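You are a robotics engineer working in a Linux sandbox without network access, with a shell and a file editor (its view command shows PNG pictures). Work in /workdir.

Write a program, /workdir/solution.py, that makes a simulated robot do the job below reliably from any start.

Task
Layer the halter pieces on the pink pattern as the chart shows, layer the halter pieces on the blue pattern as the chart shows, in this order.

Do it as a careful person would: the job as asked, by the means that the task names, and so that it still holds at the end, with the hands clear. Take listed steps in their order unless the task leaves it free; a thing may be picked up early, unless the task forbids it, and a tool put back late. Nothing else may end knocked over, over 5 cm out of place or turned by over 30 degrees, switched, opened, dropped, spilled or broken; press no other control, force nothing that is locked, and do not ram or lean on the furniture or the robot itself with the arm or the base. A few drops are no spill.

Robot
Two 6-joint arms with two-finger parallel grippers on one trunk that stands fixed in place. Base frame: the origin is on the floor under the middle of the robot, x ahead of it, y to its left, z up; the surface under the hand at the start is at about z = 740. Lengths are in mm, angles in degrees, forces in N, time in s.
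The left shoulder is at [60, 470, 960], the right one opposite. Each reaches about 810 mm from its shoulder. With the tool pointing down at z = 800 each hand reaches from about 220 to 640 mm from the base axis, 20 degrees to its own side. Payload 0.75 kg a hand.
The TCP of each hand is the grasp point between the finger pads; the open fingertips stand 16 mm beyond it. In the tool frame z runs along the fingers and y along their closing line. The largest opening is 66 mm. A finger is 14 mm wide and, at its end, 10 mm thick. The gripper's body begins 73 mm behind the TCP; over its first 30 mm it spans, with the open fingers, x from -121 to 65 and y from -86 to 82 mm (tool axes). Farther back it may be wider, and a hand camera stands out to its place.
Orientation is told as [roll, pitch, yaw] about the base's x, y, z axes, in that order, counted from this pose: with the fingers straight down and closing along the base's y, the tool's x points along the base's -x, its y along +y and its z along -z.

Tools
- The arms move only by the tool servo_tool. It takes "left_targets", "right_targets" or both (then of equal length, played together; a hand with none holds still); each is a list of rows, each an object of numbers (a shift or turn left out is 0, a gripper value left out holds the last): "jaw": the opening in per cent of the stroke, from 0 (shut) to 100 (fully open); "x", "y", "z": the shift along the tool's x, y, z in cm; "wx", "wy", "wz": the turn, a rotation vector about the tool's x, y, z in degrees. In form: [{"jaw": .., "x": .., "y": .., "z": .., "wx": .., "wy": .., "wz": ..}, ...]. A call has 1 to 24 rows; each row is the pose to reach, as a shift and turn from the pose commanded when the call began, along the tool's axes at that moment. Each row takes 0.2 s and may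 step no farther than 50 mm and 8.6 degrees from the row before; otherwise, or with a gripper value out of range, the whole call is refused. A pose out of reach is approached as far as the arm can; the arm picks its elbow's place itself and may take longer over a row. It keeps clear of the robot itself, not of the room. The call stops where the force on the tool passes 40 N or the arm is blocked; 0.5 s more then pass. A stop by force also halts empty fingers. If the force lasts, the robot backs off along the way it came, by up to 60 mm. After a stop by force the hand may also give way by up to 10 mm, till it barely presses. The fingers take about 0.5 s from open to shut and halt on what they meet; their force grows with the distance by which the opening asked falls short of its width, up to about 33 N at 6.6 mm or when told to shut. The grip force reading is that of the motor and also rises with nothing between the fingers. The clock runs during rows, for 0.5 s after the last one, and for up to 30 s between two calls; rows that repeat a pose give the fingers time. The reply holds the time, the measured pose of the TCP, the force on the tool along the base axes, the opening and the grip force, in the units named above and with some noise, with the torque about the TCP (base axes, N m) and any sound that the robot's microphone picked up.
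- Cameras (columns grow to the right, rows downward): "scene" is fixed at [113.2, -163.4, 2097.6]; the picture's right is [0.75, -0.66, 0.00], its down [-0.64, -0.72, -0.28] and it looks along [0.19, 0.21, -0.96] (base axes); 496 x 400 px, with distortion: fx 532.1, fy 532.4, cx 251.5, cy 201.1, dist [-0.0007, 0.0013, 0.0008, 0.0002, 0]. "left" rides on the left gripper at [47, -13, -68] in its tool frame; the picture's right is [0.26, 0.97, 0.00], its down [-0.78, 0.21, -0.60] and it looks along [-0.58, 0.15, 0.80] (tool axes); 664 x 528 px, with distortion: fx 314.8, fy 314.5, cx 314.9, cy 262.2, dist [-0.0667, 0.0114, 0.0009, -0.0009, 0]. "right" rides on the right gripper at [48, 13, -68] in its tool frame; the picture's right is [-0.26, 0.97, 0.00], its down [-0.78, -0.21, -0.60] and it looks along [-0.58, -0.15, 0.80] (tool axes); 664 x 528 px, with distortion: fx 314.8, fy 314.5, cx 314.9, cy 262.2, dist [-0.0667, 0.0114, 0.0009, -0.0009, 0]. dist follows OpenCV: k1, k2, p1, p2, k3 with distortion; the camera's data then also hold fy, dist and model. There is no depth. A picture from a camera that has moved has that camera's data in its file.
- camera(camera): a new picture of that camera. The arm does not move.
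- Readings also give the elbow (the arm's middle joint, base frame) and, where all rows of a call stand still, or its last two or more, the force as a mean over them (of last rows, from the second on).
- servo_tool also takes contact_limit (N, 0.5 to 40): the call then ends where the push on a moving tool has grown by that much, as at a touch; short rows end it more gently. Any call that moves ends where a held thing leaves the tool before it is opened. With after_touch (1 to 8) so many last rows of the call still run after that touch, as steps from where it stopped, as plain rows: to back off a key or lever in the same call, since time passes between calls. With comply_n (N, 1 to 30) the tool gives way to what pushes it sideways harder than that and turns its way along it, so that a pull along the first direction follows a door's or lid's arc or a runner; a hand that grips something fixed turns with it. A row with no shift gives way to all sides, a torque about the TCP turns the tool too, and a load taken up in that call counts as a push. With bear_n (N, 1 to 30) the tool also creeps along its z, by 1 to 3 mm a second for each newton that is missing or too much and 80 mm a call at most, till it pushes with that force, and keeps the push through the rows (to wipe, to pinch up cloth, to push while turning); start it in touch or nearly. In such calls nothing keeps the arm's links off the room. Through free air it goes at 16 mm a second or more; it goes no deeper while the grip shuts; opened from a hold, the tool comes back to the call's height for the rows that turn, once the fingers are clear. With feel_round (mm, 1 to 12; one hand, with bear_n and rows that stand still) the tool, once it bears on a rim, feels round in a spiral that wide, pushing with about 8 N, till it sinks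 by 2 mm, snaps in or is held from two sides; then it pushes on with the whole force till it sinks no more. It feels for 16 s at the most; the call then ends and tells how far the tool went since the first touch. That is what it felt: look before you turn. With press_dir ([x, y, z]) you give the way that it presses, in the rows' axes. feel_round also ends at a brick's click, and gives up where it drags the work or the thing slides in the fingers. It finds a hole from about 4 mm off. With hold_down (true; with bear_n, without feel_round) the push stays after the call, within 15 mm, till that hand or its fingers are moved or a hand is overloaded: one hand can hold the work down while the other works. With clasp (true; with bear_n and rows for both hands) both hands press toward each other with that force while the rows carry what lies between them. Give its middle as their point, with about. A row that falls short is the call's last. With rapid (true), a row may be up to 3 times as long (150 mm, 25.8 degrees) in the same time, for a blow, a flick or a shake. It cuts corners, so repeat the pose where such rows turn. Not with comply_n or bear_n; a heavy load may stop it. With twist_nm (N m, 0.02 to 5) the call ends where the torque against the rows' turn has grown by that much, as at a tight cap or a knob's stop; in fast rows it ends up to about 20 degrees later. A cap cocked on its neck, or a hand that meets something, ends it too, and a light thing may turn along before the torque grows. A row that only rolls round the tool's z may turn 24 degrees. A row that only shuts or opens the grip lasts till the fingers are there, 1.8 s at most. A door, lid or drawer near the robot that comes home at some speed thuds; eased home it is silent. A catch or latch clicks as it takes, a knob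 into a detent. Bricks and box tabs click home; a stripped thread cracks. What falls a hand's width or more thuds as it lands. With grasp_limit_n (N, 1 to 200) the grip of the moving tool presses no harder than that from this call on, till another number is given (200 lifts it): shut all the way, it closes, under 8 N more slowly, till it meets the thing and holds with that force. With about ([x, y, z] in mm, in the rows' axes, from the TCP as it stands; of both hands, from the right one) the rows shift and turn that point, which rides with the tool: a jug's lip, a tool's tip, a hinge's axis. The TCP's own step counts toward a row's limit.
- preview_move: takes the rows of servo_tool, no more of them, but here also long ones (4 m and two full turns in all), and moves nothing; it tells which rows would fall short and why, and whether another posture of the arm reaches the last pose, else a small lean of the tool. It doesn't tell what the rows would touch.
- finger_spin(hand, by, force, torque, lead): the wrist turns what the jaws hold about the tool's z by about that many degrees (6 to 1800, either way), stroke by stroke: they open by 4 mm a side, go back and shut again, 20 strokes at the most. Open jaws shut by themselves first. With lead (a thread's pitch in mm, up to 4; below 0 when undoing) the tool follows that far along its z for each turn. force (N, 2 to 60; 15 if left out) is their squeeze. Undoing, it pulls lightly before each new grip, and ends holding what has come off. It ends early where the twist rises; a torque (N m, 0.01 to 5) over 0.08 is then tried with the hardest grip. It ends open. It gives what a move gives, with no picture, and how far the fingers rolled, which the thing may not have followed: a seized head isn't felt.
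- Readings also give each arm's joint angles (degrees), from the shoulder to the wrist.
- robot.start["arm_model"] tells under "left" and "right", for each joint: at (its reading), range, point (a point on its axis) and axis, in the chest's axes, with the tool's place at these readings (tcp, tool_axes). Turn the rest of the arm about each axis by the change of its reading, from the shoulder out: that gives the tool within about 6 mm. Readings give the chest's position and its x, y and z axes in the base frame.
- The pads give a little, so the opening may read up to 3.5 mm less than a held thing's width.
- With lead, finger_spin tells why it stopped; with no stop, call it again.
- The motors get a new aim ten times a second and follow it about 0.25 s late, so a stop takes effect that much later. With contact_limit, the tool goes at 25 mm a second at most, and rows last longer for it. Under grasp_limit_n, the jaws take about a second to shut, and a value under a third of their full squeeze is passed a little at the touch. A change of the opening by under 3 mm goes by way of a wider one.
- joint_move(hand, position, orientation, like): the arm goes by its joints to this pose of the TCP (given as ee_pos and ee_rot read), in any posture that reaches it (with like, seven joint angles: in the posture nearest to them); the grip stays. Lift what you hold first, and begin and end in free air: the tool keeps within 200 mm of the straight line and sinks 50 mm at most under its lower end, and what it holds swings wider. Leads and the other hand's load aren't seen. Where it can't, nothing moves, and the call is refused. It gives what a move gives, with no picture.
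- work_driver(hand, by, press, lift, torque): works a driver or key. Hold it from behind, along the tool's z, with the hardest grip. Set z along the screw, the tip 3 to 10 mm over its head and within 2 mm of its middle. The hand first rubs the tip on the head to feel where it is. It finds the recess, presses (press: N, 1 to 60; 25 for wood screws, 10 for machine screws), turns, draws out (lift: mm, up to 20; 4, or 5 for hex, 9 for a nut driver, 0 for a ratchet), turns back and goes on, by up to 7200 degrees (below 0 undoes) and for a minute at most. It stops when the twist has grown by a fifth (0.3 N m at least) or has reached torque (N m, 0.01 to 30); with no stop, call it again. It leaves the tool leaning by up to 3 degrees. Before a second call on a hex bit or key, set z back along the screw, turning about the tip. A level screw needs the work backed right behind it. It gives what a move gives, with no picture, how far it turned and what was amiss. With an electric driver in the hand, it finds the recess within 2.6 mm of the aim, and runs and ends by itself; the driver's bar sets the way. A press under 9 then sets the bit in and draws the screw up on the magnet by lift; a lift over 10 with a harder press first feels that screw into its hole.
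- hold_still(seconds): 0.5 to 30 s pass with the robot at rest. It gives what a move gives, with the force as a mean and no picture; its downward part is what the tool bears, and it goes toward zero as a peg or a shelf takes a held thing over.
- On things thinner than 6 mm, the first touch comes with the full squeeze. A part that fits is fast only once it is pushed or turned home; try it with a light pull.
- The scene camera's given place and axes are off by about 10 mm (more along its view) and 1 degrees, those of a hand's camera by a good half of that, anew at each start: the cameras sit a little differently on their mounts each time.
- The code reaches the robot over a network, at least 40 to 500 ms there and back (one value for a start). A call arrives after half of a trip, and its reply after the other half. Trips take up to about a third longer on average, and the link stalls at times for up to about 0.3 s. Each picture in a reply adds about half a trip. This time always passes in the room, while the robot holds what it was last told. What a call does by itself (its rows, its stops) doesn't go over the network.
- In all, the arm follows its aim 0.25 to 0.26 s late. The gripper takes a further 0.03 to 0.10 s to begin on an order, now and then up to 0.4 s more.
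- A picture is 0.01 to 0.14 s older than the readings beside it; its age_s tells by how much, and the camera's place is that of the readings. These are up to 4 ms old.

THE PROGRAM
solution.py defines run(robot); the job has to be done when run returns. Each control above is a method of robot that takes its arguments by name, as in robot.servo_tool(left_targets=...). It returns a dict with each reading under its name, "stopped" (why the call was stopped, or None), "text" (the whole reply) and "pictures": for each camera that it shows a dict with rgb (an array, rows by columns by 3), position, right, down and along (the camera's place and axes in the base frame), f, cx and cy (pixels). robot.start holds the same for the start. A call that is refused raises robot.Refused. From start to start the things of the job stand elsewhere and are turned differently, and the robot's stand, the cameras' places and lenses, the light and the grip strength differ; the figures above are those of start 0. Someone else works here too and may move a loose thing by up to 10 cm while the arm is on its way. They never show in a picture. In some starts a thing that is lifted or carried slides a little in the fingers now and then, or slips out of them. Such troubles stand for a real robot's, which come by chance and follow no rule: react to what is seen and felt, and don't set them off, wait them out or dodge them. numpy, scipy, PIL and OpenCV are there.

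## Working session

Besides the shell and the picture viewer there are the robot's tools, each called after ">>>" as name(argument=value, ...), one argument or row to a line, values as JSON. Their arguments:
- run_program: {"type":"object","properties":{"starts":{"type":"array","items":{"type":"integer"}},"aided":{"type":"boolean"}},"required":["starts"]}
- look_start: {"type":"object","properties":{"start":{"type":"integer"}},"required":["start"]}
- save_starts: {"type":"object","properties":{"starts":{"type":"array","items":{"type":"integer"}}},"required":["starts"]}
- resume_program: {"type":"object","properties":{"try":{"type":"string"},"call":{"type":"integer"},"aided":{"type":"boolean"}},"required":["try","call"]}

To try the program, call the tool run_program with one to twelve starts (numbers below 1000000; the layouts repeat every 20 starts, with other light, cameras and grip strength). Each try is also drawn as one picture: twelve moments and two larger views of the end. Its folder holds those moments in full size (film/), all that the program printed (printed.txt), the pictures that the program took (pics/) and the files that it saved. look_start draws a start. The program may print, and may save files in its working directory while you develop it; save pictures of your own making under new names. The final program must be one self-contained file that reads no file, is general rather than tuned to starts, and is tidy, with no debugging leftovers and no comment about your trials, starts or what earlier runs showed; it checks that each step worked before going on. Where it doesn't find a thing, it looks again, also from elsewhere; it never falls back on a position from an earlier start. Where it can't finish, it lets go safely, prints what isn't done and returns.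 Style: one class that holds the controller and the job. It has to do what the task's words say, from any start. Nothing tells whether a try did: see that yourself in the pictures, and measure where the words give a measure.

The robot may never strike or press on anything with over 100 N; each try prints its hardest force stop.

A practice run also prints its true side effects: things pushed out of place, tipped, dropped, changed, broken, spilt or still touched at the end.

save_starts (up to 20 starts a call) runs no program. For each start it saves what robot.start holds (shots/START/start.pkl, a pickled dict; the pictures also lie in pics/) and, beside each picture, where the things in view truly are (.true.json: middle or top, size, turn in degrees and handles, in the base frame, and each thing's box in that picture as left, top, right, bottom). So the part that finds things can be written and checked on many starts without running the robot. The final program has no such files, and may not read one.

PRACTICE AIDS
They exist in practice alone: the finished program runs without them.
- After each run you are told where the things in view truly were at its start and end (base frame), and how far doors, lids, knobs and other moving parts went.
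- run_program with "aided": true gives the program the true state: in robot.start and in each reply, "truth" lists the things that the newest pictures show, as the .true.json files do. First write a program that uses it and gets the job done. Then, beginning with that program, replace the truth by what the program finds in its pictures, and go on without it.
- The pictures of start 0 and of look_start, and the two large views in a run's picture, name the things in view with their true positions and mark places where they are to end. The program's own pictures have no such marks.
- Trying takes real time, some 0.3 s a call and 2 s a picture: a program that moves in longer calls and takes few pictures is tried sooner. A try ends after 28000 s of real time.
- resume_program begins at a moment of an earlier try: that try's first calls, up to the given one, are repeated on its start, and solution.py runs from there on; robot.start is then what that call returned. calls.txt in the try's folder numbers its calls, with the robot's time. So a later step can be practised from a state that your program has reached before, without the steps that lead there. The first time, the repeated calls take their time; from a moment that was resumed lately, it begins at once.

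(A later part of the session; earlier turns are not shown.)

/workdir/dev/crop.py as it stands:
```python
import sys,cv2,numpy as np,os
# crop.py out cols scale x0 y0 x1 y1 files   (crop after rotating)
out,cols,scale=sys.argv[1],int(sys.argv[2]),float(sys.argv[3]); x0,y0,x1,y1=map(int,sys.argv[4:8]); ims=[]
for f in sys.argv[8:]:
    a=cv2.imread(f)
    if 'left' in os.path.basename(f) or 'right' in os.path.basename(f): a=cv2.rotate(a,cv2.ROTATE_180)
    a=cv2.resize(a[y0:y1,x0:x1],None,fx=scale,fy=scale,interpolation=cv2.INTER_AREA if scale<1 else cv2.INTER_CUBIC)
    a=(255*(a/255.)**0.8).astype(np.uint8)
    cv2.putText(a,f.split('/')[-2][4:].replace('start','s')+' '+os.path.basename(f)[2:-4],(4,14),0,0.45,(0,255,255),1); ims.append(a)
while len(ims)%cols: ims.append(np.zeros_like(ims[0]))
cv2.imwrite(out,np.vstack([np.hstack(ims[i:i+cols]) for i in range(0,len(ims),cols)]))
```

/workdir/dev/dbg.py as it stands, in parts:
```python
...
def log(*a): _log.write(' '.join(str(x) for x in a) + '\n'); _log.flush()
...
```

>>> run_program(
  starts=[0,1,2,3,12,15,16,4],
  aided=true,
)

```text
start 0: the program ran to its end; ended at 1159 s after 840 calls; force stops 4, the hardest at 40 N; side effects: none; picture: runs/031_start0/film.png
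truly, at the start (base frame, mm): gold piece middle [379.0, 466.0, 750.0]; gold piece middle [555.0, 120.0, 750.0]; mesh piece middle [521.0, 293.0, 750.0]; mesh piece middle [345.0, -226.0, 750.0]; lining piece middle [345.0, 120.0, 750.0]; lining piece middle [521.0, -53.0, 750.0]; triangle cup middle [526.0, 466.0, 763.0]; triangle cup middle [526.0, -226.0, 763.0]; pink pattern middle [362.0, 293.0, 751.0], turned -90.0 degrees; blue pattern middle [362.0, -53.0, 751.0], turned -90.0 degrees; green work board middle [450.0, 120.0, 744.0], turned -90.0 degrees; black thumb nut middle [765.0, -80.0, 1175.0], turned -90.0 degrees; black thumb nut middle [765.0, -140.0, 1175.0], turned -90.0 degrees
truly, at the end (base frame, mm): gold piece middle [345.0, 291.0, 754.0]; gold piece middle [347.0, -49.0, 754.0]; mesh piece middle [347.0, 293.0, 755.0]; mesh piece middle [342.0, -53.0, 755.0]; lining piece middle [346.0, 293.0, 757.0]; lining piece middle [342.0, -54.0, 757.0]; triangle cup middle [347.0, 293.0, 771.0]; triangle cup middle [344.0, -57.0, 771.0]; pink pattern middle [363.0, 293.0, 751.0], turned -90.0 degrees; blue pattern middle [361.0, -53.0, 751.0], turned -90.0 degrees; skirt on a hanger middle [598.0, -625.0, 1092.0], turned -178.0 degrees; green work board middle [450.0, 120.0, 744.0], turned -90.0 degrees; blouse on a hanger middle [594.0, -702.0, 1118.0], turned 178.0 degrees
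The pink pattern is layered.
The blue pattern is layered.

start 1: the program ran to its end; ended at 1138 s after 766 calls; force stops 2, the hardest at 40 N; side effects: none; picture: runs/031_start1/film.png
truly, at the start (base frame, mm): gold piece middle [330.0, 316.0, 750.0]; gold piece middle [505.0, -30.0, 750.0]; mesh piece middle [471.0, 143.0, 750.0]; mesh piece middle [294.0, -376.0, 750.0]; lining piece middle [295.0, -30.0, 750.0]; lining piece middle [470.0, -203.0, 750.0]; triangle cup middle [476.0, 316.0, 763.0]; triangle cup middle [476.0, -376.0, 763.0]; pink pattern middle [312.0, 143.0, 751.0], turned -90.0 degrees; blue pattern middle [312.0, -203.0, 751.0], turned -90.0 degrees; green work board middle [400.0, -30.0, 744.0], turned -90.0 degrees; black thumb nut middle [715.0, -230.0, 1175.0], turned -90.0 degrees; black thumb nut middle [715.0, -290.0, 1175.0], turned -90.0 degrees; chart middle [754.0, -207.0, 873.0], turned -85.0 degrees; winder bed middle [760.0, -30.0, 1200.0], turned -90.0 degrees
truly, at the end (base frame, mm): gold piece middle [292.0, 143.0, 754.0]; gold piece middle [294.0, -205.0, 754.0]; mesh piece middle [292.0, 144.0, 756.0]; mesh piece middle [289.0, -202.0, 755.0]; lining piece middle [294.0, 144.0, 757.0]; lining piece middle [296.0, -204.0, 757.0]; triangle cup middle [296.0, 145.0, 771.0]; triangle cup middle [299.0, -202.0, 771.0]; pink pattern middle [311.0, 143.0, 751.0], turned -90.0 degrees; blue pattern middle [312.0, -203.0, 751.0], turned -90.0 degrees; skirt on a hanger middle [548.0, -775.0, 1092.0], turned -178.0 degrees; black thumb nut middle [715.0, -290.0, 1175.0], turned -90.0 degrees
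The pink pattern is layered.
The blue pattern is layered.

start 2: the program ran to its end; ended at 1070 s after 704 calls; force stops 4, the hardest at 40 N; side effects: none; picture: runs/031_start2/film.png
truly, at the start (base frame, mm): gold piece middle [329.0, 466.0, 750.0]; gold piece middle [505.0, 120.0, 750.0]; mesh piece middle [471.0, 293.0, 750.0]; mesh piece middle [295.0, -226.0, 750.0]; lining piece middle [295.0, 120.0, 750.0]; lining piece middle [471.0, -53.0, 750.0]; triangle cup middle [476.0, 466.0, 763.0]; triangle cup middle [476.0, -226.0, 763.0]; pink pattern middle [312.0, 293.0, 751.0], turned -90.0 degrees; blue pattern middle [312.0, -53.0, 751.0], turned -90.0 degrees; green work board middle [400.0, 120.0, 744.0], turned -90.0 degrees; chart middle [729.0, -34.0, 873.0], turned -85.0 degrees
truly, at the end (base frame, mm): gold piece middle [307.0, 294.0, 756.0]; gold piece middle [301.0, -59.0, 754.0]; mesh piece middle [309.0, 266.0, 759.0]; mesh piece middle [285.0, -51.0, 755.0]; lining piece middle [291.0, 293.0, 760.0]; lining piece middle [292.0, -52.0, 757.0]; triangle cup middle [297.0, 290.0, 776.0]; triangle cup middle [296.0, -60.0, 771.0]; pink pattern middle [312.0, 293.0, 751.0], turned -90.0 degrees; blue pattern middle [311.0, -52.0, 751.0], turned -90.0 degrees; skirt on a hanger middle [548.0, -625.0, 1092.0], turned -178.0 degrees; green work board middle [400.0, 120.0, 744.0], turned -90.0 degrees; blouse on a hanger middle [544.0, -702.0, 1118.0], turned 178.0 degrees
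The pink pattern is layered.
The blue pattern is layered.

start 3: the program ran to its end; ended at 1195 s after 783 calls; force stops 4, the hardest at 40 N; side effects: none; picture: runs/031_start3/film.png
truly, at the start (base frame, mm): gold piece middle [330.0, 316.0, 750.0]; gold piece middle [505.0, -30.0, 750.0]; mesh piece middle [471.0, 143.0, 750.0]; mesh piece middle [294.0, -376.0, 750.0]; lining piece middle [295.0, -30.0, 750.0]; lining piece middle [470.0, -203.0, 750.0]; triangle cup middle [476.0, 316.0, 763.0]; triangle cup middle [476.0, -376.0, 763.0]; pink pattern middle [312.0, 143.0, 751.0], turned -90.0 degrees; blue pattern middle [312.0, -203.0, 751.0], turned -90.0 degrees; green work board middle [400.0, -30.0, 744.0], turned -90.0 degrees; black thumb nut middle [715.0, -230.0, 1175.0], turned -90.0 degrees; black thumb nut middle [715.0, -290.0, 1175.0], turned -90.0 degrees
truly, at the end (base frame, mm): gold piece middle [295.0, 141.0, 754.0]; gold piece middle [320.0, -188.0, 754.0]; mesh piece middle [297.0, 144.0, 755.0]; mesh piece middle [314.0, -185.0, 756.0]; lining piece middle [295.0, 141.0, 757.0]; lining piece middle [317.0, -188.0, 757.0]; triangle cup middle [298.0, 139.0, 771.0]; triangle cup middle [321.0, -183.0, 771.0]; pink pattern middle [313.0, 142.0, 751.0], turned -90.0 degrees; blue pattern middle [335.0, -188.0, 751.0], turned -95.0 degrees; skirt on a hanger middle [548.0, -775.0, 1092.0], turned -178.0 degrees; black thumb nut middle [715.0, -290.0, 1175.0], turned -90.0 degrees; chart middle [716.0, -222.0, 873.0], turned -88.0 degrees
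The pink pattern is layered.
The blue pattern is layered.

start 12: the program ran to its end; ended at 1066 s after 580 calls; force stops 1, the hardest at 40 N; side effects: ht gold is still touched; picture: runs/031_start12/film.png
truly, at the start (base frame, mm): gold piece middle [329.0, 416.0, 750.0]; gold piece middle [505.0, 70.0, 750.0]; mesh piece middle [471.0, 243.0, 750.0]; mesh piece middle [295.0, -276.0, 750.0]; lining piece middle [295.0, 70.0, 750.0]; lining piece middle [471.0, -103.0, 750.0]; triangle cup middle [476.0, 416.0, 763.0]; triangle cup middle [476.0, -276.0, 763.0]; pink pattern middle [312.0, 243.0, 751.0], turned -90.0 degrees; blue pattern middle [312.0, -103.0, 751.0], turned -90.0 degrees; green work board middle [400.0, 70.0, 744.0], turned -90.0 degrees; black thumb nut middle [715.0, -130.0, 1175.0], turned -90.0 degrees; black thumb nut middle [715.0, -190.0, 1175.0], turned -90.0 degrees
truly, at the end (base frame, mm): gold piece middle [355.0, 467.0, 906.0]; gold piece middle [505.0, 70.0, 750.0]; mesh piece middle [471.0, 243.0, 750.0]; mesh piece middle [295.0, -276.0, 750.0]; lining piece middle [295.0, 70.0, 750.0]; lining piece middle [471.0, -103.0, 750.0]; triangle cup middle [476.0, 416.0, 763.0]; triangle cup middle [611.0, -270.0, 759.0]; pink pattern middle [313.0, 243.0, 751.0], turned -90.0 degrees; blue pattern middle [312.0, -104.0, 751.0], turned -90.0 degrees; skirt on a hanger middle [548.0, -675.0, 1092.0], turned -178.0 degrees; green work board middle [400.0, 70.0, 744.0], turned -90.0 degrees
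Stopped: no loose cup piece is to be seen.
Not done on the pink pattern: cup.
Not done on the blue pattern: gold, mesh, lining, cup.

start 15: the program ran to its end; ended at 1008 s after 628 calls; force stops 5, the hardest at 40 N; side effects: none; picture: runs/031_start15/film.png
truly, at the start (base frame, mm): gold piece middle [380.0, 416.0, 750.0]; gold piece middle [555.0, 70.0, 750.0]; mesh piece middle [521.0, 243.0, 750.0]; mesh piece middle [344.0, -276.0, 750.0]; lining piece middle [345.0, 70.0, 750.0]; lining piece middle [521.0, -103.0, 750.0]; triangle cup middle [526.0, 416.0, 763.0]; triangle cup middle [526.0, -276.0, 763.0]; pink pattern middle [362.0, 243.0, 751.0], turned -90.0 degrees; blue pattern middle [362.0, -103.0, 751.0], turned -90.0 degrees; green work board middle [450.0, 70.0, 744.0], turned -90.0 degrees; black thumb nut middle [765.0, -130.0, 1175.0], turned -90.0 degrees
truly, at the end (base frame, mm): gold piece middle [469.0, 14.0, 762.0]; mesh piece middle [343.0, 245.0, 755.0]; mesh piece middle [345.0, -276.0, 750.0]; lining piece middle [342.0, 239.0, 757.0]; lining piece middle [521.0, -103.0, 750.0]; triangle cup middle [345.0, 244.0, 771.0]; triangle cup middle [526.0, -276.0, 763.0]; pink pattern middle [363.0, 242.0, 751.0], turned -90.0 degrees; blue pattern middle [362.0, -103.0, 751.0], turned -90.0 degrees; skirt on a hanger middle [598.0, -675.0, 1092.0], turned -178.0 degrees; green work board middle [450.0, 70.0, 744.0], turned -90.0 degrees
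Stopped: the fingers got no firm hold of the gold piece.
The pink pattern is layered.
Not done on the blue pattern: gold, mesh, lining, cup.

start 16: the program ran to its end; ended at 557 s after 271 calls; force stops 4, the hardest at 54 N; side effects: none; picture: runs/031_start16/film.png
truly, at the start (base frame, mm): gold piece middle [280.0, 366.0, 750.0]; gold piece middle [455.0, 20.0, 750.0]; mesh piece middle [421.0, 193.0, 750.0]; mesh piece middle [244.0, -326.0, 750.0]; lining piece middle [245.0, 20.0, 750.0]; lining piece middle [421.0, -153.0, 750.0]; triangle cup middle [426.0, 366.0, 763.0]; triangle cup middle [426.0, -326.0, 763.0]; pink pattern middle [262.0, 193.0, 751.0], turned -90.0 degrees; blue pattern middle [262.0, -153.0, 751.0], turned -90.0 degrees; green work board middle [350.0, 20.0, 744.0], turned -90.0 degrees; black thumb nut middle [665.0, -180.0, 1175.0], turned -90.0 degrees; black thumb nut middle [665.0, -240.0, 1175.0], turned -90.0 degrees; winder bed middle [710.0, 20.0, 1200.0], turned -90.0 degrees; long green board middle [730.0, 20.0, 1174.0], turned -90.0 degrees; stop latch middle [725.0, -304.0, 1173.0], turned -90.0 degrees
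truly, at the end (base frame, mm): gold piece middle [349.0, 358.0, 765.0]; gold piece middle [456.0, 20.0, 750.0]; mesh piece middle [421.0, 193.0, 750.0]; mesh piece middle [244.0, -326.0, 750.0]; lining piece middle [245.0, 20.0, 750.0]; lining piece middle [421.0, -153.0, 750.0]; triangle cup middle [426.0, 366.0, 763.0]; triangle cup middle [426.0, -326.0, 763.0]; pink pattern middle [262.0, 193.0, 751.0], turned -90.0 degrees; blue pattern middle [262.0, -153.0, 751.0], turned -90.0 degrees; skirt on a hanger middle [498.0, -725.0, 1092.0], turned -178.0 degrees; black thumb nut middle [665.0, -240.0, 1175.0], turned -90.0 degrees; stop latch middle [725.0, -304.0, 1173.0], turned -90.0 degrees
Stopped: the fingers got no firm hold of the gold piece.
Not done on the pink pattern: gold, mesh, lining, cup.
Not done on the blue pattern: gold, mesh, lining, cup.

start 4: the program ran to its end; ended at 1054 s after 594 calls; force stops 5, the hardest at 40 N; side effects: none; picture: runs/031_start4/film.png
truly, at the start (base frame, mm): gold piece middle [330.0, 316.0, 750.0]; gold piece middle [505.0, -30.0, 750.0]; mesh piece middle [471.0, 143.0, 750.0]; mesh piece middle [294.0, -376.0, 750.0]; lining piece middle [295.0, -30.0, 750.0]; lining piece middle [470.0, -203.0, 750.0]; triangle cup middle [476.0, 316.0, 763.0]; triangle cup middle [476.0, -376.0, 763.0]; pink pattern middle [312.0, 143.0, 751.0], turned -90.0 degrees; blue pattern middle [312.0, -203.0, 751.0], turned -90.0 degrees; green work board middle [400.0, -30.0, 744.0], turned -90.0 degrees; black thumb nut middle [715.0, -230.0, 1175.0], turned -90.0 degrees
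truly, at the end (base frame, mm): gold piece middle [440.0, -54.0, 759.0]; mesh piece middle [295.0, 144.0, 756.0]; mesh piece middle [295.0, -376.0, 750.0]; lining piece middle [293.0, 138.0, 757.0]; lining piece middle [471.0, -203.0, 750.0]; triangle cup middle [295.0, 146.0, 771.0]; triangle cup middle [476.0, -376.0, 763.0]; pink pattern middle [312.0, 143.0, 751.0], turned -90.0 degrees; blue pattern middle [312.0, -203.0, 751.0], turned -90.0 degrees; skirt on a hanger middle [548.0, -775.0, 1092.0], turned -178.0 degrees
Stopped: the fingers got no firm hold of the gold piece.
The pink pattern is layered.
Not done on the blue pattern: gold, mesh, lining, cup.
```

```bash
cd /workdir && for s in 0 1 2; do echo "== $s"; grep -v "^ see \(pink\|blue\)\|survey\|choice\|^  stroke" runs/031_start$s/log.txt | sed 's/ f[0-9]*,[0-9]*//g; s/ pitch 0.0 skew -\?0.0//; s/  */ /g' | cut -c1-150; done
```

```text
== 0
 see glitter l [364.7 467.7] -180.0 fit 0.84 1.00 t70
 tow flip l corner 0 facing -1 bend 48.0 cost 116 to [413.8 507. ] 48.0
 pinch l [-7.5 -2.4] h -0.1 o 1.6 lands 1 stops 1
 see plain l [409. 508.4] 52.9 fit 0.96 1.00 t107
 tow home l corner -1 facing 1 bend -52.9 cost 44 to [364. 294.6] -0.0
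 pinch l [-9. -0.6] h -0.0 o 1.4 lands 1 stops 1
 steer -51/-2.8/+12 | -32/-4.8/+5 | -16/-0.4/+30 | -10/-5.4/-9 | -3/-4.1/+2 | -2/-3.5/+4 | -0/-4.2/+1
 before release -1/-3.1/+1
LIES pink plain [[-1, 4], [1, 1], [2, 5]] f 0.85 whole 0.63 rim 0.65 true [0. 2.] top 759 pic 17
LIES pink plain [[-2, 1], [-1, -1], [1, 1]] f 0.94 whole 0.70 rim 0.71 true [-2. -1.] top 757 pic 18
RESULT pink gold True 195
 see mesh l [540.7 294.6] -0.0 fit 0.83 1.00 t195
 pinch l [-8.1 3.9] h 0.9 o 1.7 lands 1 stops 0
 steer -48/-1.7/+12 | -40/-3.6/-5 | -14/+0.4/+8 | -9/+0.3/-6 | -4/+2.5/+2 | 1/+1.3/-2 | 2/+2.1/+1
 steer -51/-3.2/+8 | -30/-2.9/-5 | -20/-0.5/+18 | -10/-1.0/-2 | -5/+0.4/+2 | 0/-0.2/-1
LIES pink mesh [[3, 3], [2, 4], [0, 1]] f 0.89 whole 0.72 rim 0.61 true [0. 0.] top 763 pic 35
 stack moved [-0.2 2.9] 0.3 0.62
LIES pink mesh [[3, -3], [1, -3], [2, -6]] f 0.82 whole 0.75 rim 0.62 true [ 0. -2.] top 763 pic 36
 stack moved [ 0.3 -2.9] -0.0 0.61
LIES pink mesh [[4, 2], [6, 7], [1, 5]] f 0.84 whole 0.87 rim 0.61 true [3. 3.] top 762 pic 37
 stack moved [0.1 2.6] -0.1 0.56
LIES pink mesh [[6, -1], [2, -6], [6, -7]] f 0.89 whole 0.86 rim 0.56 true [ 3. -4.] top 761 pic 38
LIES pink mesh [[2, -6], [5, 1], [-1, -2]] f 0.91 whole 0.83 rim 0.58 true [ 1. -2.] top 761 pic 39
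RESULT pink mesh True 394
 see lining l [364.4 121.5] -0.0 fit 0.90 1.00 t394
 pinch l [-5.1 3.2] h 0.3 o 1.2 lands 1 stops 0
 stack moved [ 0.2 -2.1] 0.1 0.51
 steer -49/-5.5/+11 | -30/-3.7/+10 | -20/-2.7/+14 | -9/-1.3/+17 | -1/-0.2/-2 | -1/-0.0/-1 | -7/+1.5/-0
 steer -48/-1.3/+15 | -29/-2.5/-2 | -21/-1.6/+13 | -9/-2.1/+3 | -2/-2.1/-2 | -2/-2.6/-2 | -2/-3.0/-1
 steer -55/-4.2/-1 | -24/-6.3/+13 | -22/-6.7/+23 | -10/-5.2/+18 | -2/-7.2/-7 | -3/-6.5/+3 | -3/-7.4/-0
 steer -45/-8.2/+10 | -36/-7.1/+15 | -18/-3.7/+23 | -9/-3.3/+18 | 0/-3.9/-8 | -3/-3.3/+3 | -2/-3.5/-1
 stack moved [-0.2 2.1] -0.3 0.49
LIES pink lining [[-3, 1], [3, 0], [1, -6]] f 0.46 whole 0.56 rim 0.49 true [ 0. -2.] top 773 pic 73
LIES pink lining [[1, -6], [2, 1], [1, -5]] f 0.86 whole 0.72 rim 0.53 true [ 0. -3.] top 760 pic 74
LIES pink lining [[3, -2], [0, -1], [2, -5]] f 0.89 whole 0.62 rim 0.48 true [-1. -2.] top 761 pic 75
 stack moved [ 0.4 -2.7] 0.4 0.51
LIES pink lining [[4, 1], [3, 5], [2, -1]] f 0.79 whole 0.59 rim 0.51 true [0. 0.] top 761 pic 76
RESULT pink lining True 639
 see cup l [541.3 467.8] -0.0 fit 0.95 1.00 t639
 pinch l [-10. 1.6] h 0.8 o 4.2 lands 1 stops 0
 cupheld [5.9 7.5] 1.9 f 0.57 0.85
RESULT pink cup True [0.4 1.5] -0.0 f 0.96 true [1. 0.] top 786 t687
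 see glitter l [541.2 121.4] 180.0 fit 0.85 1.00 t687
 tow flip l corner 0 facing -1 bend -12.0 cost 74 to [497.2 138.4] -12.0
 pinch l [-6.2 1.5] h 0.2 o 1.7 lands 1 stops 1
 see plain l [499.8 142.4] -10.7 fit 0.93 1.00 t728
 tow home l corner -1 facing 1 bend 10.6 cost 32 to [364.3 -51.5] -0.0
 pinch l [-6.6 0.6] h 0.1 o 1.4 lands 1 stops 0
 stack moved [-0.8 1.6] -0.1 0.74
 steer -56/-2.1/+4 | -37/-2.4/-2 | -18/-2.0/+6 | -9/-2.4/+13 | -7/-3.2/+3 | -4/-2.8/-2 | 0/-2.1/-0
 before release 1/-1.2/+2
 stack moved [ 0.5 -1.8] -0.1 0.64
LIES blue plain [[1, 5], [-1, -5], [19, -1]] f 0.50 whole 0.43 rim 0.64 true [5. 1.] top 770 pic 94
LIES blue plain [[-11, -1], [-10, -3], [-4, -2]] f 0.93 whole 0.67 rim 0.67 true [-8. -2.] top 761 pic 95
LIES blue plain [[-1, -2], [1, -3], [5, -1]] f 0.88 whole 0.63 rim 0.71 true [ 1. -2.] top 761 pic 96
LIES blue plain [[-1, -2], [1, -1], [4, 0]] f 0.92 whole 0.64 rim 0.84 true [1. 0.] top 761 pic 97
RESULT blue gold True 861
 see mesh r [ 364.5 -224.8] 0.0 fit 0.96 1.00 t861
 pinch r [-7. -0.2] h 1.1 o 1.4 lands 1 stops 1
 steer -47/-0.4/-4 | -32/+0.3/-0 | -20/+0.6/+4 | -9/-1.0/-3 | -4/-1.3/-1 | -1/-1.3/+1
LIES blue mesh [[3, -5], [1, -1], [2, -4]] f 0.91 whole 0.76 rim 0.67 true [ 1. -3.] top 761 pic 106
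LIES blue mesh [[4, -1], [0, -1], [5, -3]] f 0.94 whole 0.79 rim 0.48 true [3. 0.] top 761 pic 107
LIES blue mesh [[-2, -6], [-3, -4], [-3, -5]] f 0.96 whole 0.87 rim 0.63 true [-3. -4.] top 761 pic 108
LIES blue mesh [[1, -9], [1, -5], [1, -6]] f 0.97 whole 0.87 rim 0.54 true [ 0. -5.] top 761 pic 109
 stack moved [-0. -1.7] -0.1 0.45
LIES blue mesh [[1, -1], [-1, -1], [2, -2]] f 0.96 whole 0.88 rim 0.45 true [-1. -1.] top 761 pic 110
RESULT blue mesh True 1019
 see lining r [540.7 -51.7] -0.1 fit 0.92 1.00 t1019
 pinch r [-4.1 -1.4] h 3.8 pitch -36.0 skew 16.0 o 1.7 lands 1 stops 0
 steer -51/-2.7/-10 | -27/-0.4/+5 | -18/-0.4/+5 | -10/+1.3/+14 | -3/+0.0/-4 | -1/+0.2/-2 | -1/+0.3/-1
LIES blue lining [[2, -3], [5, 0], [2, -5]] f 0.81 whole 0.69 rim 0.37 true [ 1. -4.] top 762 pic 120
 stack moved [-0.5 -1. ] 1.2 0.48
LIES blue lining [[-2, 3], [-3, 0], [1, -1]] f 0.95 whole 0.94 rim 0.48 true [-2. -1.] top 761 pic 121
RESULT blue lining True 1106
 see cup r [ 541.3 -224.9] 0.0 fit 0.94 1.00 t1106
 pinch r [-7.1 -2.4] h 1.6 pitch -6.0 skew 0.0 o 4.0 lands 1 stops 0
 cupheld [ 4.8 -4.3] -0.2 f 0.60 0.96
RESULT blue cup True [-1. -2.7] 0.8 f 0.95 true [ 0. -4.] top 786 t1154
== 1
 see glitter l [309.6 314.3] -180.0 fit 0.88 1.00 t74
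 tow flip l corner 0 facing -1 bend 48.0 cost 118 to [358.7 353.6] 48.0
 pinch l [-5.3 -1.7] h 0.6 o 1.5 lands 1 stops 1
 see plain l [356.7 349.8] 46.0 fit 0.96 1.00 t111
 tow home l corner -1 facing 1 bend -46.0 cost 40 to [309. 141.3] 0.0
 pinch l [-8.2 1.8] h 0.1 o 2.2 lands 1 stops 0
 steer -52/-1.5/+16 | -33/-3.7/-3 | -20/-2.4/+12 | -10/-0.4/+14 | -5/-0.9/+4 | -3/-0.8/-2 | -3/-0.6/-3
 before release -1/-0.7/-2
LIES pink plain [[2, 1], [3, -5], [22, 0]] f 0.40 whole 0.29 rim 0.59 true [6. 0.] top 772 pic 17
LIES pink plain [[-7, -3], [-2, -3], [9, 0]] f 0.83 whole 0.42 rim 0.70 true [-2. -1.] top 768 pic 18
LIES pink plain [[-11, -5], [-5, -2], [4, 1]] f 0.94 whole 0.51 rim 0.76 true [-6. -1.] top 767 pic 19
LIES pink plain [[-6, -1], [-3, -2], [5, 1]] f 0.96 whole 0.53 rim 0.79 true [-2. 0.] top 764 pic 20
LIES pink plain [[-4, 0], [-1, -2], [2, 1]] f 0.94 whole 0.59 rim 0.78 true [-1. 0.] top 761 pic 21
RESULT pink gold True 292
 see mesh l [485.7 141.3] 0.0 fit 0.88 1.00 t292
 pinch l [-5.9 1. ] h 0.9 pitch -6.0 skew 0.0 o 1.6 lands 2 stops 0
 steer -44/-7.7/+7 | -39/-6.9/+17 | -17/-2.4/+10 | -11/+0.8/+27 | -2/+0.2/-4 | -1/+0.0/-2 | -2/+0.6/+5
 steer -43/+1.1/+3 | -34/+1.3/+3 | -19/+2.5/-9 | -10/+1.2/-23 | -3/+3.0/+3 | -1/+2.9/+1
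 steer -45/+3.1/+14 | -31/-0.2/-25 | -19/+2.2/+8 | -9/-0.5/-22 | -7/+0.4/+4 | 1/+2.0/-2 | 4/+1.3/-2
 steer -49/-1.0/+13 | -32/-2.1/-2 | -20/-0.8/+6 | -9/+0.7/+5 | -5/+0.5/-0 | -1/+0.1/+0
 stack moved [0.1 1.5] 0.8 0.59
LIES pink mesh [[1, -7], [6, 3], [-3, 2]] f 0.94 whole 0.85 rim 0.59 true [ 1. -1.] top 762 pic 53
LIES pink mesh [[-4, 1], [-3, 1], [-3, 1]] f 0.97 whole 0.96 rim 0.80 true [-3. 1.] top 762 pic 54
RESULT pink mesh True 492
 see lining r [309.3 -31.9] -0.0 fit 0.93 1.00 t492
 pinch l [-8.3 1.8] h 1.1 pitch -12.0 skew 0.0 o 1.5 lands 1 stops 0
 steer -57/-3.8/+6 | -31/+0.6/+5 | -16/+0.4/-12 | -10/+0.5/-1 | -3/-1.2/-3 | -3/-0.9/-3 | -3/-0.9/-2
 steer -51/+1.5/+8 | -28/+1.2/-11 | -21/+2.3/-1 | -7/+2.6/-14 | -1/+3.9/-1 | -1/+4.0/-1
 steer -51/-7.2/+6 | -35/-3.7/+15 | -16/-0.2/+3 | -10/+0.4/+1 | -4/-1.4/-1 | -3/-0.7/-1 | -3/-0.8/-1
LIES pink lining [[3, 3], [0, 4], [-1, 0]] f 0.71 whole 0.57 rim 0.56 true [3. 0.] top 762 pic 79
LIES pink lining [[1, 4], [0, 3], [0, 1]] f 0.90 whole 0.75 rim 0.66 true [0. 1.] top 762 pic 80
RESULT pink lining True 654
 see cup l [486.2 314.5] 0.0 fit 0.92 1.00 t654
 pinch l [-7.9 4.8] h 0.9 o 4.2 lands 1 stops 0
 cupheld [3.4 4.2] 0.8 f 0.57 0.79
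RESULT pink cup True [2.1 3.2] 0.7 f 0.96 true [2. 2.] top 786 t703
 see glitter r [486.3 -31.7] -179.8 fit 0.88 1.00 t703
 tow flip r corner 0 facing -1 bend 12.0 cost 180 to [398.8 -53.8] 12.2
 pinch r [-8.4 0.7] h 0.6 o 1.7 lands 1 stops 0
 see plain r [402.3 -48.8] 13.5 fit 0.95 1.00 t747
 tow home r corner -1 facing 1 bend -13.6 cost 41 to [ 309.3 -204.8] -0.0
 pinch r [-9.2 0.2] h 0.5 o 1.7 lands 1 stops 0
 steer -57/-4.8/-2 | -42/-4.8/+8 | -23/-1.2/+13 | -8/+0.8/+12 | -1/+0.2/-3 | -0/-0.2/-3 | 1/-0.2/-1
 before release -0/-2.0/+2
 stack moved [0.2 1.6] 0.2 0.76
LIES blue plain [[-3, -3], [-2, -9], [9, -6]] f 0.64 whole 0.41 rim 0.76 true [ 0. -4.] top 767 pic 98
LIES blue plain [[-3, -2], [0, -4], [3, 0]] f 0.86 whole 0.53 rim 0.83 true [ 0. -2.] top 763 pic 99
RESULT blue gold True 838
 see mesh r [ 309.4 -378.2] -0.0 fit 0.92 1.00 t838
 pinch r [-7.2 -3.9] h 0.5 o 1.3 lands 1 stops 0
 steer -51/+5.3/-2 | -30/+3.7/-8 | -19/+2.6/-19 | -12/+2.1/-16 | -1/+1.7/+1 | -1/+1.4/+1 | 0/+1.6/-1
LIES blue mesh [[2, -5], [3, 1], [0, -2]] f 0.89 whole 0.80 rim 0.66 true [ 1. -1.] top 762 pic 109
LIES blue mesh [[-1, -7], [1, 0], [-6, -2]] f 0.89 whole 0.81 rim 0.59 true [-3. -2.] top 761 pic 110
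LIES blue mesh [[-1, -4], [0, 1], [-5, -2]] f 0.89 whole 0.81 rim 0.62 true [-4. -1.] top 761 pic 111
LIES blue mesh [[-3, -7], [-1, 1], [-7, -1]] f 0.86 whole 0.83 rim 0.56 true [-5. -1.] top 761 pic 112
LIES blue mesh [[-4, -1], [-5, 2], [-7, 0]] f 0.96 whole 0.74 rim 0.58 true [-6. 1.] top 760 pic 113
RESULT blue mesh False 1010
 see lining r [ 485.7 -205.1] -0.1 fit 0.89 1.00 t1010
 pinch r [-6.3 -4.2] h 1.2 o 1.3 lands 1 stops 1
 steer -39/+1.6/-2 | -32/+1.5/-4 | -20/+0.7/-9 | -11/+0.9/-4 | -1/+0.3/+1 | -1/+0.1/+1
LIES blue lining [[-1, -2], [1, 0], [0, -2]] f 0.90 whole 0.88 rim 0.37 true [ 1. -1.] top 762 pic 122
RESULT blue lining True 1076
 see cup r [ 486.1 -378.3] -0.0 fit 0.94 1.00 t1076
 pinch r [-6.1 -1.7] h 0.9 o 3.6 lands 2 stops 0
 cupheld [ 4.5 -1.1] 0.6 f 0.64 0.96
RESULT blue cup True [1.9 0.3] 0.1 f 0.96 true [4. 1.] top 786 t1134
== 2
 see glitter l [312.3 463. ] -180.0 fit 0.92 1.00 t68
 tow flip l corner 0 facing -1 bend 48.0 cost 141 to [361.4 502.3] 48.0
 pinch l [-7. -2.6] h 0.3 o 2.1 lands 1 stops 0
 see plain l [358.8 512.5] 45.5 fit 0.94 1.00 t107
 tow home l corner -1 facing 1 bend -45.5 cost 42 to [311.8 289.9] -0.0
 pinch l [-6.2 0.5] h 0.5 o 1.4 lands 1 stops 1
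 steer -55/-1.8/+22 | -36/-7.6/-8 | -22/-3.4/+23 | -7/-1.6/+24 | 0/-2.9/+3 | 1/-3.4/-1 | 1/-3.4/-1
 before release 1/-2.9/-0
LIES pink plain [[-1, 0], [1, 0], [1, 3]] f 0.96 whole 0.68 rim 0.81 true [0. 1.] top 758 pic 17
RESULT pink gold True 174
 see mesh l [488.3 290. ] 0.0 fit 0.93 1.00 t174
 pinch l [-8. -1.1] h 1.2 o 1.3 lands 1 stops 1
 steer -51/+5.4/+4 | -27/+3.7/-9 | -15/+2.1/-14 | -11/-1.4/-20 | -6/-7.0/+4 | 1/-8.2/-1 | 1/-8.1/+0
 steer -58/-1.6/+10 | -19/-1.4/+3 | -10/-4.8/+8 | -4/-6.2/-2 | -1/-6.8/+1 | 0/-6.8/+1
 steer -56/-3.9/+17 | -31/+3.7/+22 | -20/+6.5/+24 | -1/+1.2/-26 | -3/+4.2/+1 | -3/+3.8/+6
 steer -54/+1.0/+3 | -34/+0.6/+15 | -21/+8.6/+17 | -2/+4.6/-26 | 0/-0.5/-3 | 3/-2.1/-4
LIES pink mesh [[8, 0], [-9, -54], [8, 10]] f 0.20 whole 0.39 rim 0.72 true [ 1. -16.] top 773 pic 48
RESULT pink mesh False 331
 see lining l [312.1 116.9] 0.0 fit 0.96 1.00 t331
 pinch l [-6.5 1.9] h 0.3 o 1.5 lands 1 stops 0
 steer -47/+6.1/+13 | -30/+2.6/-16 | -22/+1.3/-16 | -9/+0.3/-11 | -3/+0.6/+3 | -1/+1.3/-0
 steer -47/+7.1/+20 | -26/+1.4/-32 | -21/+4.7/+2 | -7/+1.2/-30 | -2/+1.5/+3 | -2/+1.8/+0
 steer -50/+7.3/+14 | -29/+0.9/-27 | -23/+2.3/-2 | -7/+2.8/-18 | -2/+3.2/-0 | -1/+2.5/+1 | -1/+2.7/+1
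 stack moved [0.2 1.6] -0.1 0.63
LIES pink lining [[-6, -2], [0, -3], [-2, -1]] f 0.74 whole 0.70 rim 0.63 true [-4. -1.] top 770 pic 72
LIES pink lining [[-3, -1], [1, -2], [1, -1]] f 0.74 whole 0.63 rim 0.63 true [-3. 0.] top 769 pic 73
RESULT pink lining True 489
 see cup l [488.9 463.2] 0.0 fit 0.92 1.00 t489
 pinch l [-8.4 -2.1] h 0.7 o 3.8 lands 1 stops 0
 stack moved [-0.1 -1.5] 0.2 0.48
 cupheld [5.6 3.7] 1.9 f 0.56 0.85
 stack moved [0.1 1.5] -0.2 0.62
RESULT pink cup True [ 1.1 -3.1] -0.1 f 0.75 true [ 2. -3.] top 791 t539
 see glitter l [488.8 116.8] 179.9 fit 0.94 1.00 t539
 tow flip l corner 0 facing -1 bend -24.0 cost 67 to [462.1 135.2] -24.1
 pinch l [-6.7 -2.3] h 0.4 o 1.8 lands 1 stops 1
 see plain l [459.5 132.4] -19.9 fit 0.96 1.00 t577
 tow home l corner -1 facing 1 bend 19.8 cost 41 to [311.9 -56.2] -0.0
 pinch l [-7.8 -1. ] h 0.3 o 1.6 lands 1 stops 1
 stack moved [-0.9 1.5] -0.1 0.75
 steer -58/-3.0/+4 | -38/-2.4/+2 | -20/-6.0/-0 | -14/-4.4/+8 | -6/-2.1/+8 | -6/-2.1/-1 | -6/-2.2/-3
 before release 1/-0.1/+4
 stack moved [ 0.6 -1.7] -0.2 0.70
LIES blue plain [[1, 4], [-2, -15], [30, -5]] f 0.34 whole 0.35 rim 0.70 true [ 7. -3.] top 772 pic 91
RESULT blue gold False 643
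 see mesh r [ 312.1 -229.4] -0.0 fit 0.95 1.00 t643
 pinch r [-7.9 -0.5] h -0.1 o 1.7 lands 1 stops 0
 steer -54/+6.4/+0 | -35/+6.4/-13 | -19/+2.7/-19 | -9/+2.1/-21 | -1/+2.1/+6 | -2/+1.6/+2 | -3/+0.8/-2
 steer -52/+4.0/-4 | -32/+3.5/-5 | -21/+3.0/-11 | -11/+1.1/-23 | -1/+2.1/+3 | 0/+2.3/+2 | 1/+2.3/+1
LIES blue mesh [[2, -4], [5, -1], [4, -2]] f 0.74 whole 0.74 rim 0.63 true [ 3. -1.] top 767 pic 109
LIES blue mesh [[1, -4], [1, -7], [6, -9]] f 0.80 whole 0.77 rim 0.66 true [ 2. -6.] top 767 pic 110
LIES blue mesh [[3, 0], [3, 1], [5, -1]] f 0.87 whole 0.81 rim 0.43 true [2. 1.] top 768 pic 111
LIES blue mesh [[-1, -4], [2, 1], [-1, 0]] f 0.82 whole 0.85 rim 0.61 true [-1. 0.] top 765 pic 112
RESULT blue mesh True 806
 see lining r [488.4 -56.3] -0.1 fit 0.91 1.00 t806
 pinch r [-4.5 -1.6] h 2.3 pitch -30.0 skew 0.0 o 1.9 lands 1 stops 0
 steer -55/+3.3/-1 | -32/+2.8/-12 | -16/+1.5/-10 | -11/+1.4/-13 | -2/+3.4/+5 | -2/+3.2/+2 | -1/+3.8/-4
 steer -52/+0.6/-1 | -28/-1.1/-11 | -15/+2.2/+17 | -19/-1.5/-36 | 6/+3.2/+10 | 6/+2.4/-10 | 5/+5.0/+9
 steer -51/-0.1/+6 | -35/+1.8/-11 | -23/+3.2/+2 | -6/-1.3/-28 | -0/-0.9/+8 | 3/-2.6/-5 | 5/-1.3/+5
 steer -51/+3.1/+9 | -33/+2.6/-18 | -22/+2.5/-7 | -0/-3.8/-23 | -4/-1.3/+29 | 11/-4.3/-8
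LIES blue lining [[7, -7], [14, -2], [8, -2]] f 0.74 whole 0.59 rim 0.40 true [ 9. -3.] top 767 pic 145
LIES blue lining [[2, 9], [-4, -4], [10, -4]] f 0.88 whole 0.86 rim 0.29 true [3. 0.] top 766 pic 146
LIES blue lining [[-3, 2], [-3, 0], [-3, 1]] f 0.83 whole 0.87 rim 0.32 true [-3. 0.] top 764 pic 147
RESULT blue lining True 1019
 see cup r [ 489. -229.5] -0.0 fit 0.92 1.00 t1019
 pinch r [-6.6 -7.9] h 0.7 o 3.3 lands 1 stops 0
 cupheld [ 2.5 -5.4] -1.5 f 0.62 0.96
RESULT blue cup True [ 0.7 -8.7] -1.8 f 0.93 true [ 2. -8.] top 786 t1065
```

```bash
cd /workdir && cat > dev/lg.sh <<'EOF'
# lg.sh run starts... : a short log
r=$1; shift
for s in "$@"; do echo "== $s"; grep -v "^ see \(pink\|blue\|mesh\|lining\|cup\)\|survey\|^  stroke\|steer\|stack moved\|cupheld\|before release${X:+\\|$X}" runs/${r}_start$s/log.txt | sed 's/ f[0-9]*,[0-9]*//g; s/ pitch 0.0 skew -\?0.0//; s/ lands 1//; s/ stops [0-9]//; s/ rim [0-9.]*//; s/<run_path>.//; s/  */ /g' | cut -c1-130; done
EOF
X="choice lay" sh dev/lg.sh 031 12 16; X="choice lay\|pinch\|LIES pink \(mesh\|lining\)" sh dev/lg.sh 031 15 4;  X="choice lay\|pinch\|LIES .* \(mesh\|lining\)" sh dev/lg.sh 031 3; grep -h "early" runs/031_start[012]/log.txt
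```

```text
== 12
 see glitter l [306.3 410.7] 179.8 fit 0.91 1.00 t81
 tow flip l corner 0 facing -1 bend 48.0 cost 134 to [355.6 449.8] 47.8
 pinch l [-5.3 -0.3] h 0.2 o 1.6
 see plain l [358.2 438.6] 47.1 fit 0.96 1.00 t123
 tow home l corner -1 facing 1 bend -47.1 cost 38 to [305.7 237.7] 0.0
 pinch l [-7.2 1.1] h 0.1 o 1.5
 choice early False
LIES pink plain [[-2, 3], [-2, -9], [-1, 12]] f 0.69 whole 0.35 true [1. 1.] top 773 pic 17
LIES pink plain [[-6, -4], [-5, -16], [-5, 0]] f 0.59 whole 0.42 true [-3. -6.] top 771 pic 18
LIES pink plain [[-20, 88], [73, 52], [55, 66]] f 0.26 whole 0.01 true [ 3. 25.] top 913 pic 19
RESULT pink gold False 264
 pinch l [-6.8 4.5] h 3.0 o 2.4 lands 2
LIES pink mesh None f 0.00 whole 0.41 true [176. 0.] top 750 pic 52
RESULT pink mesh False 463
TROUBLE GiveUp: the lining piece is not where it was
 pinch l [-5.3 2.6] h 0.9 pitch -18.0 skew -8.0 o 2.4 lands 0
LIES pink lining [[-173, 54], [-77, 53], [-55, 43]] f 0.10 whole 0.07 true [ -1. -173.] top 750 pic 89
RESULT pink lining False 792
 pinch r [-6.3 -2.6] h 0.3 o 3.6
TROUBLE GiveUp: the right hand cannot reach [351. 236. 850.]
== 16
 see glitter l [258.9 363.9] 180.0 fit 0.95 1.00 t83
 tow shift l corner 1 facing 1 bend 0.0 cost 158 to [290.9 313.1] 180.0
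 pinch l [-7.6 1.1] h 1.4 o 1.8
 see glitter l [292.1 311.1] 178.9 fit 0.97 1.00 t132
 tow flip l corner 0 facing -1 bend 84.0 cost 160 to [281.5 371.9] 82.9
 pinch l [-6.3 0.2] h 2.7 pitch 6.0 skew 0.0 o 1.7
 see plain l [289. 360.5] 86.8 fit 0.98 1.00 t173
 tow home l corner -1 facing 1 bend -86.8 cost 189 to [258.5 190.7] 0.0
 pinch l [-7. 3.6] h 1.1 o 1.4
 choice early False
LIES pink plain [[-2, 2], [-4, -4], [2, -1]] f 0.95 whole 0.75 true [-1. -2.] top 758 pic 19
TROUBLE GiveUp: the piece lies too near the robot
 see plain l [257.9 190.3] 1.9 fit 0.93 1.00 t301
 tow shift l corner 0 facing 1 bend 96.0 cost 388 to [263.1 392.4] 97.9
 pinch l [-4.2 -2. ] h 1.7 o 1.7 lands 0
 see plain l [275.3 392.4] 109.1 fit 0.47 0.70 t357
 tow home l corner -1 facing 1 bend -109.0 cost 270 to [258.5 190.7] 0.1
 pinch l [-6.3 1.7] h 1.8 o 1.7
TROUBLE GiveUp: the left hand cannot reach [342. 344. 794.]
 see plain l [348.6 386.6] 99.9 fit 0.08 0.19 t454
 tow shift l corner 1 facing 1 bend -36.0 cost 424 to [291.1 384.3] 63.9
 GRIPSTOP stopped in row 1 (left hand): the force on the tool passed its limit at 54 N (the readings are from after the stop); the
TROUBLE GiveUp: the fingers got no firm hold of the gold piece
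== 15
 see glitter l [359.6 414.6] -179.9 fit 0.96 1.00 t72
 tow flip l corner 0 facing -1 bend 48.0 cost 110 to [408.7 453.9] 48.1
 see plain l [407.2 442.8] 52.9 fit 0.97 1.00 t120
 tow home l corner -1 facing 1 bend -52.9 cost 42 to [359.3 241.4] -0.0
 choice early False
LIES pink plain [[-3, 12], [-5, 7], [0, 9]] f 0.96 whole 0.85 true [-3. 8.] top 758 pic 16
LIES pink plain [[-3, -2], [1, 2], [-2, 5]] f 0.95 whole 0.68 true [-1. 2.] top 758 pic 17
LIES pink plain [[-2, -3], [1, -2], [0, 0]] f 0.98 whole 0.74 true [ 0. -1.] top 758 pic 18
RESULT pink gold True 239
RESULT pink mesh True 339
RESULT pink lining True 505
RESULT pink cup True [-1.4 3.1] -0.7 f 0.94 true [-1. 2.] top 786 t557
 see glitter l [536.1 68.3] 180.0 fit 0.94 1.00 t557
 tow flip l corner 0 facing -1 bend 12.0 cost 195 to [448.5 46.6] 12.0
 see plain l [446.4 40.7] 13.9 fit 0.99 1.00 t598
 tow home r corner -1 facing 1 bend -13.9 cost 66 to [ 359.3 -104.5] -0.1
TROUBLE GiveUp: the right hand cannot reach [394. -40. 794.]
 see plain l [481.2 25. ] 22.6 fit 0.10 0.12 t684
 tow shift l corner 1 facing -1 bend 0.0 cost 401 to [432.2 59.6] 22.6
TROUBLE GiveUp: the fingers got no firm hold of the gold piece
 see plain l [481.3 25.1] 22.8 fit 0.09 0.12 t764
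 tow shift l corner 1 facing -1 bend 0.0 cost 399 to [432.2 59.5] 22.8
TROUBLE GiveUp: the fingers got no firm hold of the gold piece
 see plain l [481.4 25.6] 22.5 fit 0.09 0.13 t844
 tow shift l corner 1 facing -1 bend 0.0 cost 398 to [432.4 60.3] 22.5
TROUBLE GiveUp: the fingers got no firm hold of the gold piece
 see plain l [481.3 25.2] 22.2 fit 0.09 0.13 t925
 tow shift l corner 1 facing -1 bend 0.0 cost 398 to [432.5 60.1] 22.2
TROUBLE GiveUp: the fingers got no firm hold of the gold piece
== 4
 see glitter l [312.3 312.8] 179.9 fit 0.93 1.00 t77
 tow flip l corner 0 facing -1 bend 48.0 cost 116 to [361.4 352. ] 47.9
 see plain l [356.8 343.8] 46.3 fit 0.97 1.00 t116
 tow home l corner -1 facing 1 bend -46.4 cost 43 to [311.8 139.6] -0.0
 choice early False
LIES pink plain [[2, 5], [-1, -7], [18, -1]] f 0.71 whole 0.40 true [5. 0.] top 771 pic 17
LIES pink plain [[-5, 0], [-4, -2], [0, 0]] f 0.96 whole 0.66 true [-4. -1.] top 761 pic 18
LIES pink plain [[-2, -3], [0, -3], [2, 0]] f 0.97 whole 0.65 true [-1. -2.] top 761 pic 19
RESULT pink gold True 245
RESULT pink mesh True 339
RESULT pink lining True 528
RESULT pink cup True [-0. 4.8] 0.1 f 0.96 true [0. 4.] top 786 t577
 see glitter r [488.6 -33.3] -179.9 fit 0.84 1.00 t577
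 tow flip r corner 0 facing -1 bend 12.0 cost 176 to [401. -55.1] 12.1
 see plain r [416.1 -45.3] 11.4 fit 0.94 1.00 t626
 tow home r corner -1 facing 1 bend -11.4 cost 61 to [ 311.9 -206.4] -0.0
TROUBLE GiveUp: the right hand cannot reach [ 341. -143. 794.]
 see plain r [458. -66.7] -7.2 fit 0.17 0.19 t714
 tow shift r corner 1 facing 1 bend 24.0 cost 236 to [398.5 -18.6] 16.8
TROUBLE GiveUp: the fingers got no firm hold of the gold piece
 see plain r [457.9 -66.5] -7.4 fit 0.17 0.19 t798
 tow shift r corner 1 facing 1 bend 24.0 cost 236 to [398.6 -18.2] 16.6
TROUBLE GiveUp: the fingers got no firm hold of the gold piece
 see plain r [457.8 -66.4] -7.7 fit 0.16 0.19 t883
 tow shift r corner 1 facing 1 bend 24.0 cost 238 to [398.7 -17.7] 16.3
TROUBLE GiveUp: the fingers got no firm hold of the gold piece
 see plain r [457.5 -66.3] -7.9 fit 0.17 0.20 t967
 tow shift r corner 1 facing 1 bend 24.0 cost 232 to [398.6 -17.5] 16.1
TROUBLE GiveUp: the fingers got no firm hold of the gold piece
== 3
 see glitter l [310.9 310.7] 180.0 fit 0.93 1.00 t73
 tow flip l corner 0 facing -1 bend 48.0 cost 114 to [360. 350.] 48.0
 see plain l [352.8 346.9] 51.2 fit 0.98 1.00 t111
 tow home l corner -1 facing 1 bend -51.1 cost 47 to [310.4 137.5] 0.0
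 choice early True
LIES pink plain [[2, -9], [6, -5], [0, -1]] f 0.97 whole 0.77 true [ 2. -5.] top 758 pic 17
LIES pink plain [[1, -7], [3, -4], [0, -1]] f 0.96 whole 0.76 true [ 0. -3.] top 758 pic 18
LIES pink plain [[-1, -4], [3, -1], [-1, 2]] f 0.97 whole 0.72 true [ 0. -1.] top 758 pic 19
RESULT pink gold True 240
RESULT pink mesh True 337
RESULT pink lining True 501
RESULT pink cup True [ 2.3 -2.2] -0.7 f 0.95 true [ 2. -3.] top 786 t557
 see glitter r [487.4 -35.6] 179.8 fit 0.84 1.00 t557
 tow flip r corner 0 facing -1 bend 60.0 cost 163 to [351.7 -67.7] 59.8
 see plain r [349.9 -73.8] 57.8 fit 0.98 1.00 t601
 tow home r corner -1 facing 1 bend -57.9 cost 200 to [ 310.6 -208.5] -0.1
TROUBLE GiveUp: the fingers got no firm hold of the gold piece
 see plain r [350.7 -73.4] 59.1 fit 0.85 0.91 t671
 tow home r corner -1 facing 1 bend -59.1 cost 259 to [ 310.6 -208.5] -0.1
 choice early True
LIES blue plain [[-13, 12], [-19, -3], [-3, -2]] f 0.96 whole 0.40 true [-10. 4.] top 758 pic 68
LIES blue plain [[-2, 2], [-3, -5], [3, -2]] f 0.97 whole 0.64 true [-1. 0.] top 758 pic 69
LIES blue plain [[-7, 26], [0, 2], [6, 6]] f 0.96 whole 0.38 true [-3. 10.] top 771 pic 70
LIES blue plain [[-2, 8], [4, -2], [4, 2]] f 0.93 whole 0.51 true [1. 3.] top 765 pic 71
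LIES blue plain [[-1, -3], [8, -4], [2, 0]] f 0.88 whole 0.46 true [2. 0.] top 763 pic 72
RESULT blue gold False 845
RESULT blue mesh True 1014
RESULT blue lining True 1139
RESULT blue cup True [1.7 1.8] -3.1 f 0.96 true [3. 5.] top 786 t1191
  choice early False
  choice early False
  choice early True
  choice early False
  choice early True
  choice early False
```

```bash
cd /workdir && ls runs/031_start1 | grep png | sed -n 1,24p | tr '\n' ' '; python dev/crop.py tmp/a.png 4 0.95 150 20 520 300 runs/031_start1/x_009_held*.png runs/031_start1/x_012_held*.png runs/031_start1/x_015_held*.png runs/031_start1/x_016_held*.png runs/031_start2/x_009_held*.png runs/031_start2/x_012_held*.png runs/031_start2/x_015_held*.png runs/031_start2/x_016_held*.png runs/031_start4/x_009_held*.png runs/031_start4/x_012_held*.png runs/031_start4/x_015_held*.png runs/031_start4/x_016_held*.png
```

```text
film.png p_001_survey.png p_005_lane.png p_007_lane.png p_086_lane.png p_088_lane.png x_002_seepink_left.png x_003_seeblue_right.png x_004_seegold_left.png x_006_seegold_left.png x_008_stack_right.png x_009_heldplain_right.png x_010_heldplain_right.png x_011_heldplain_right.png x_012_heldplain_right.png x_013_heldplain_right.png x_014_heldplain_right.png x_015_heldplain_right.png x_016_heldplain_right.png x_017_stack_left.png x_018_stack_left.png x_019_stack_left.png x_020_stack_left.png x_021_stack_left.png 
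```

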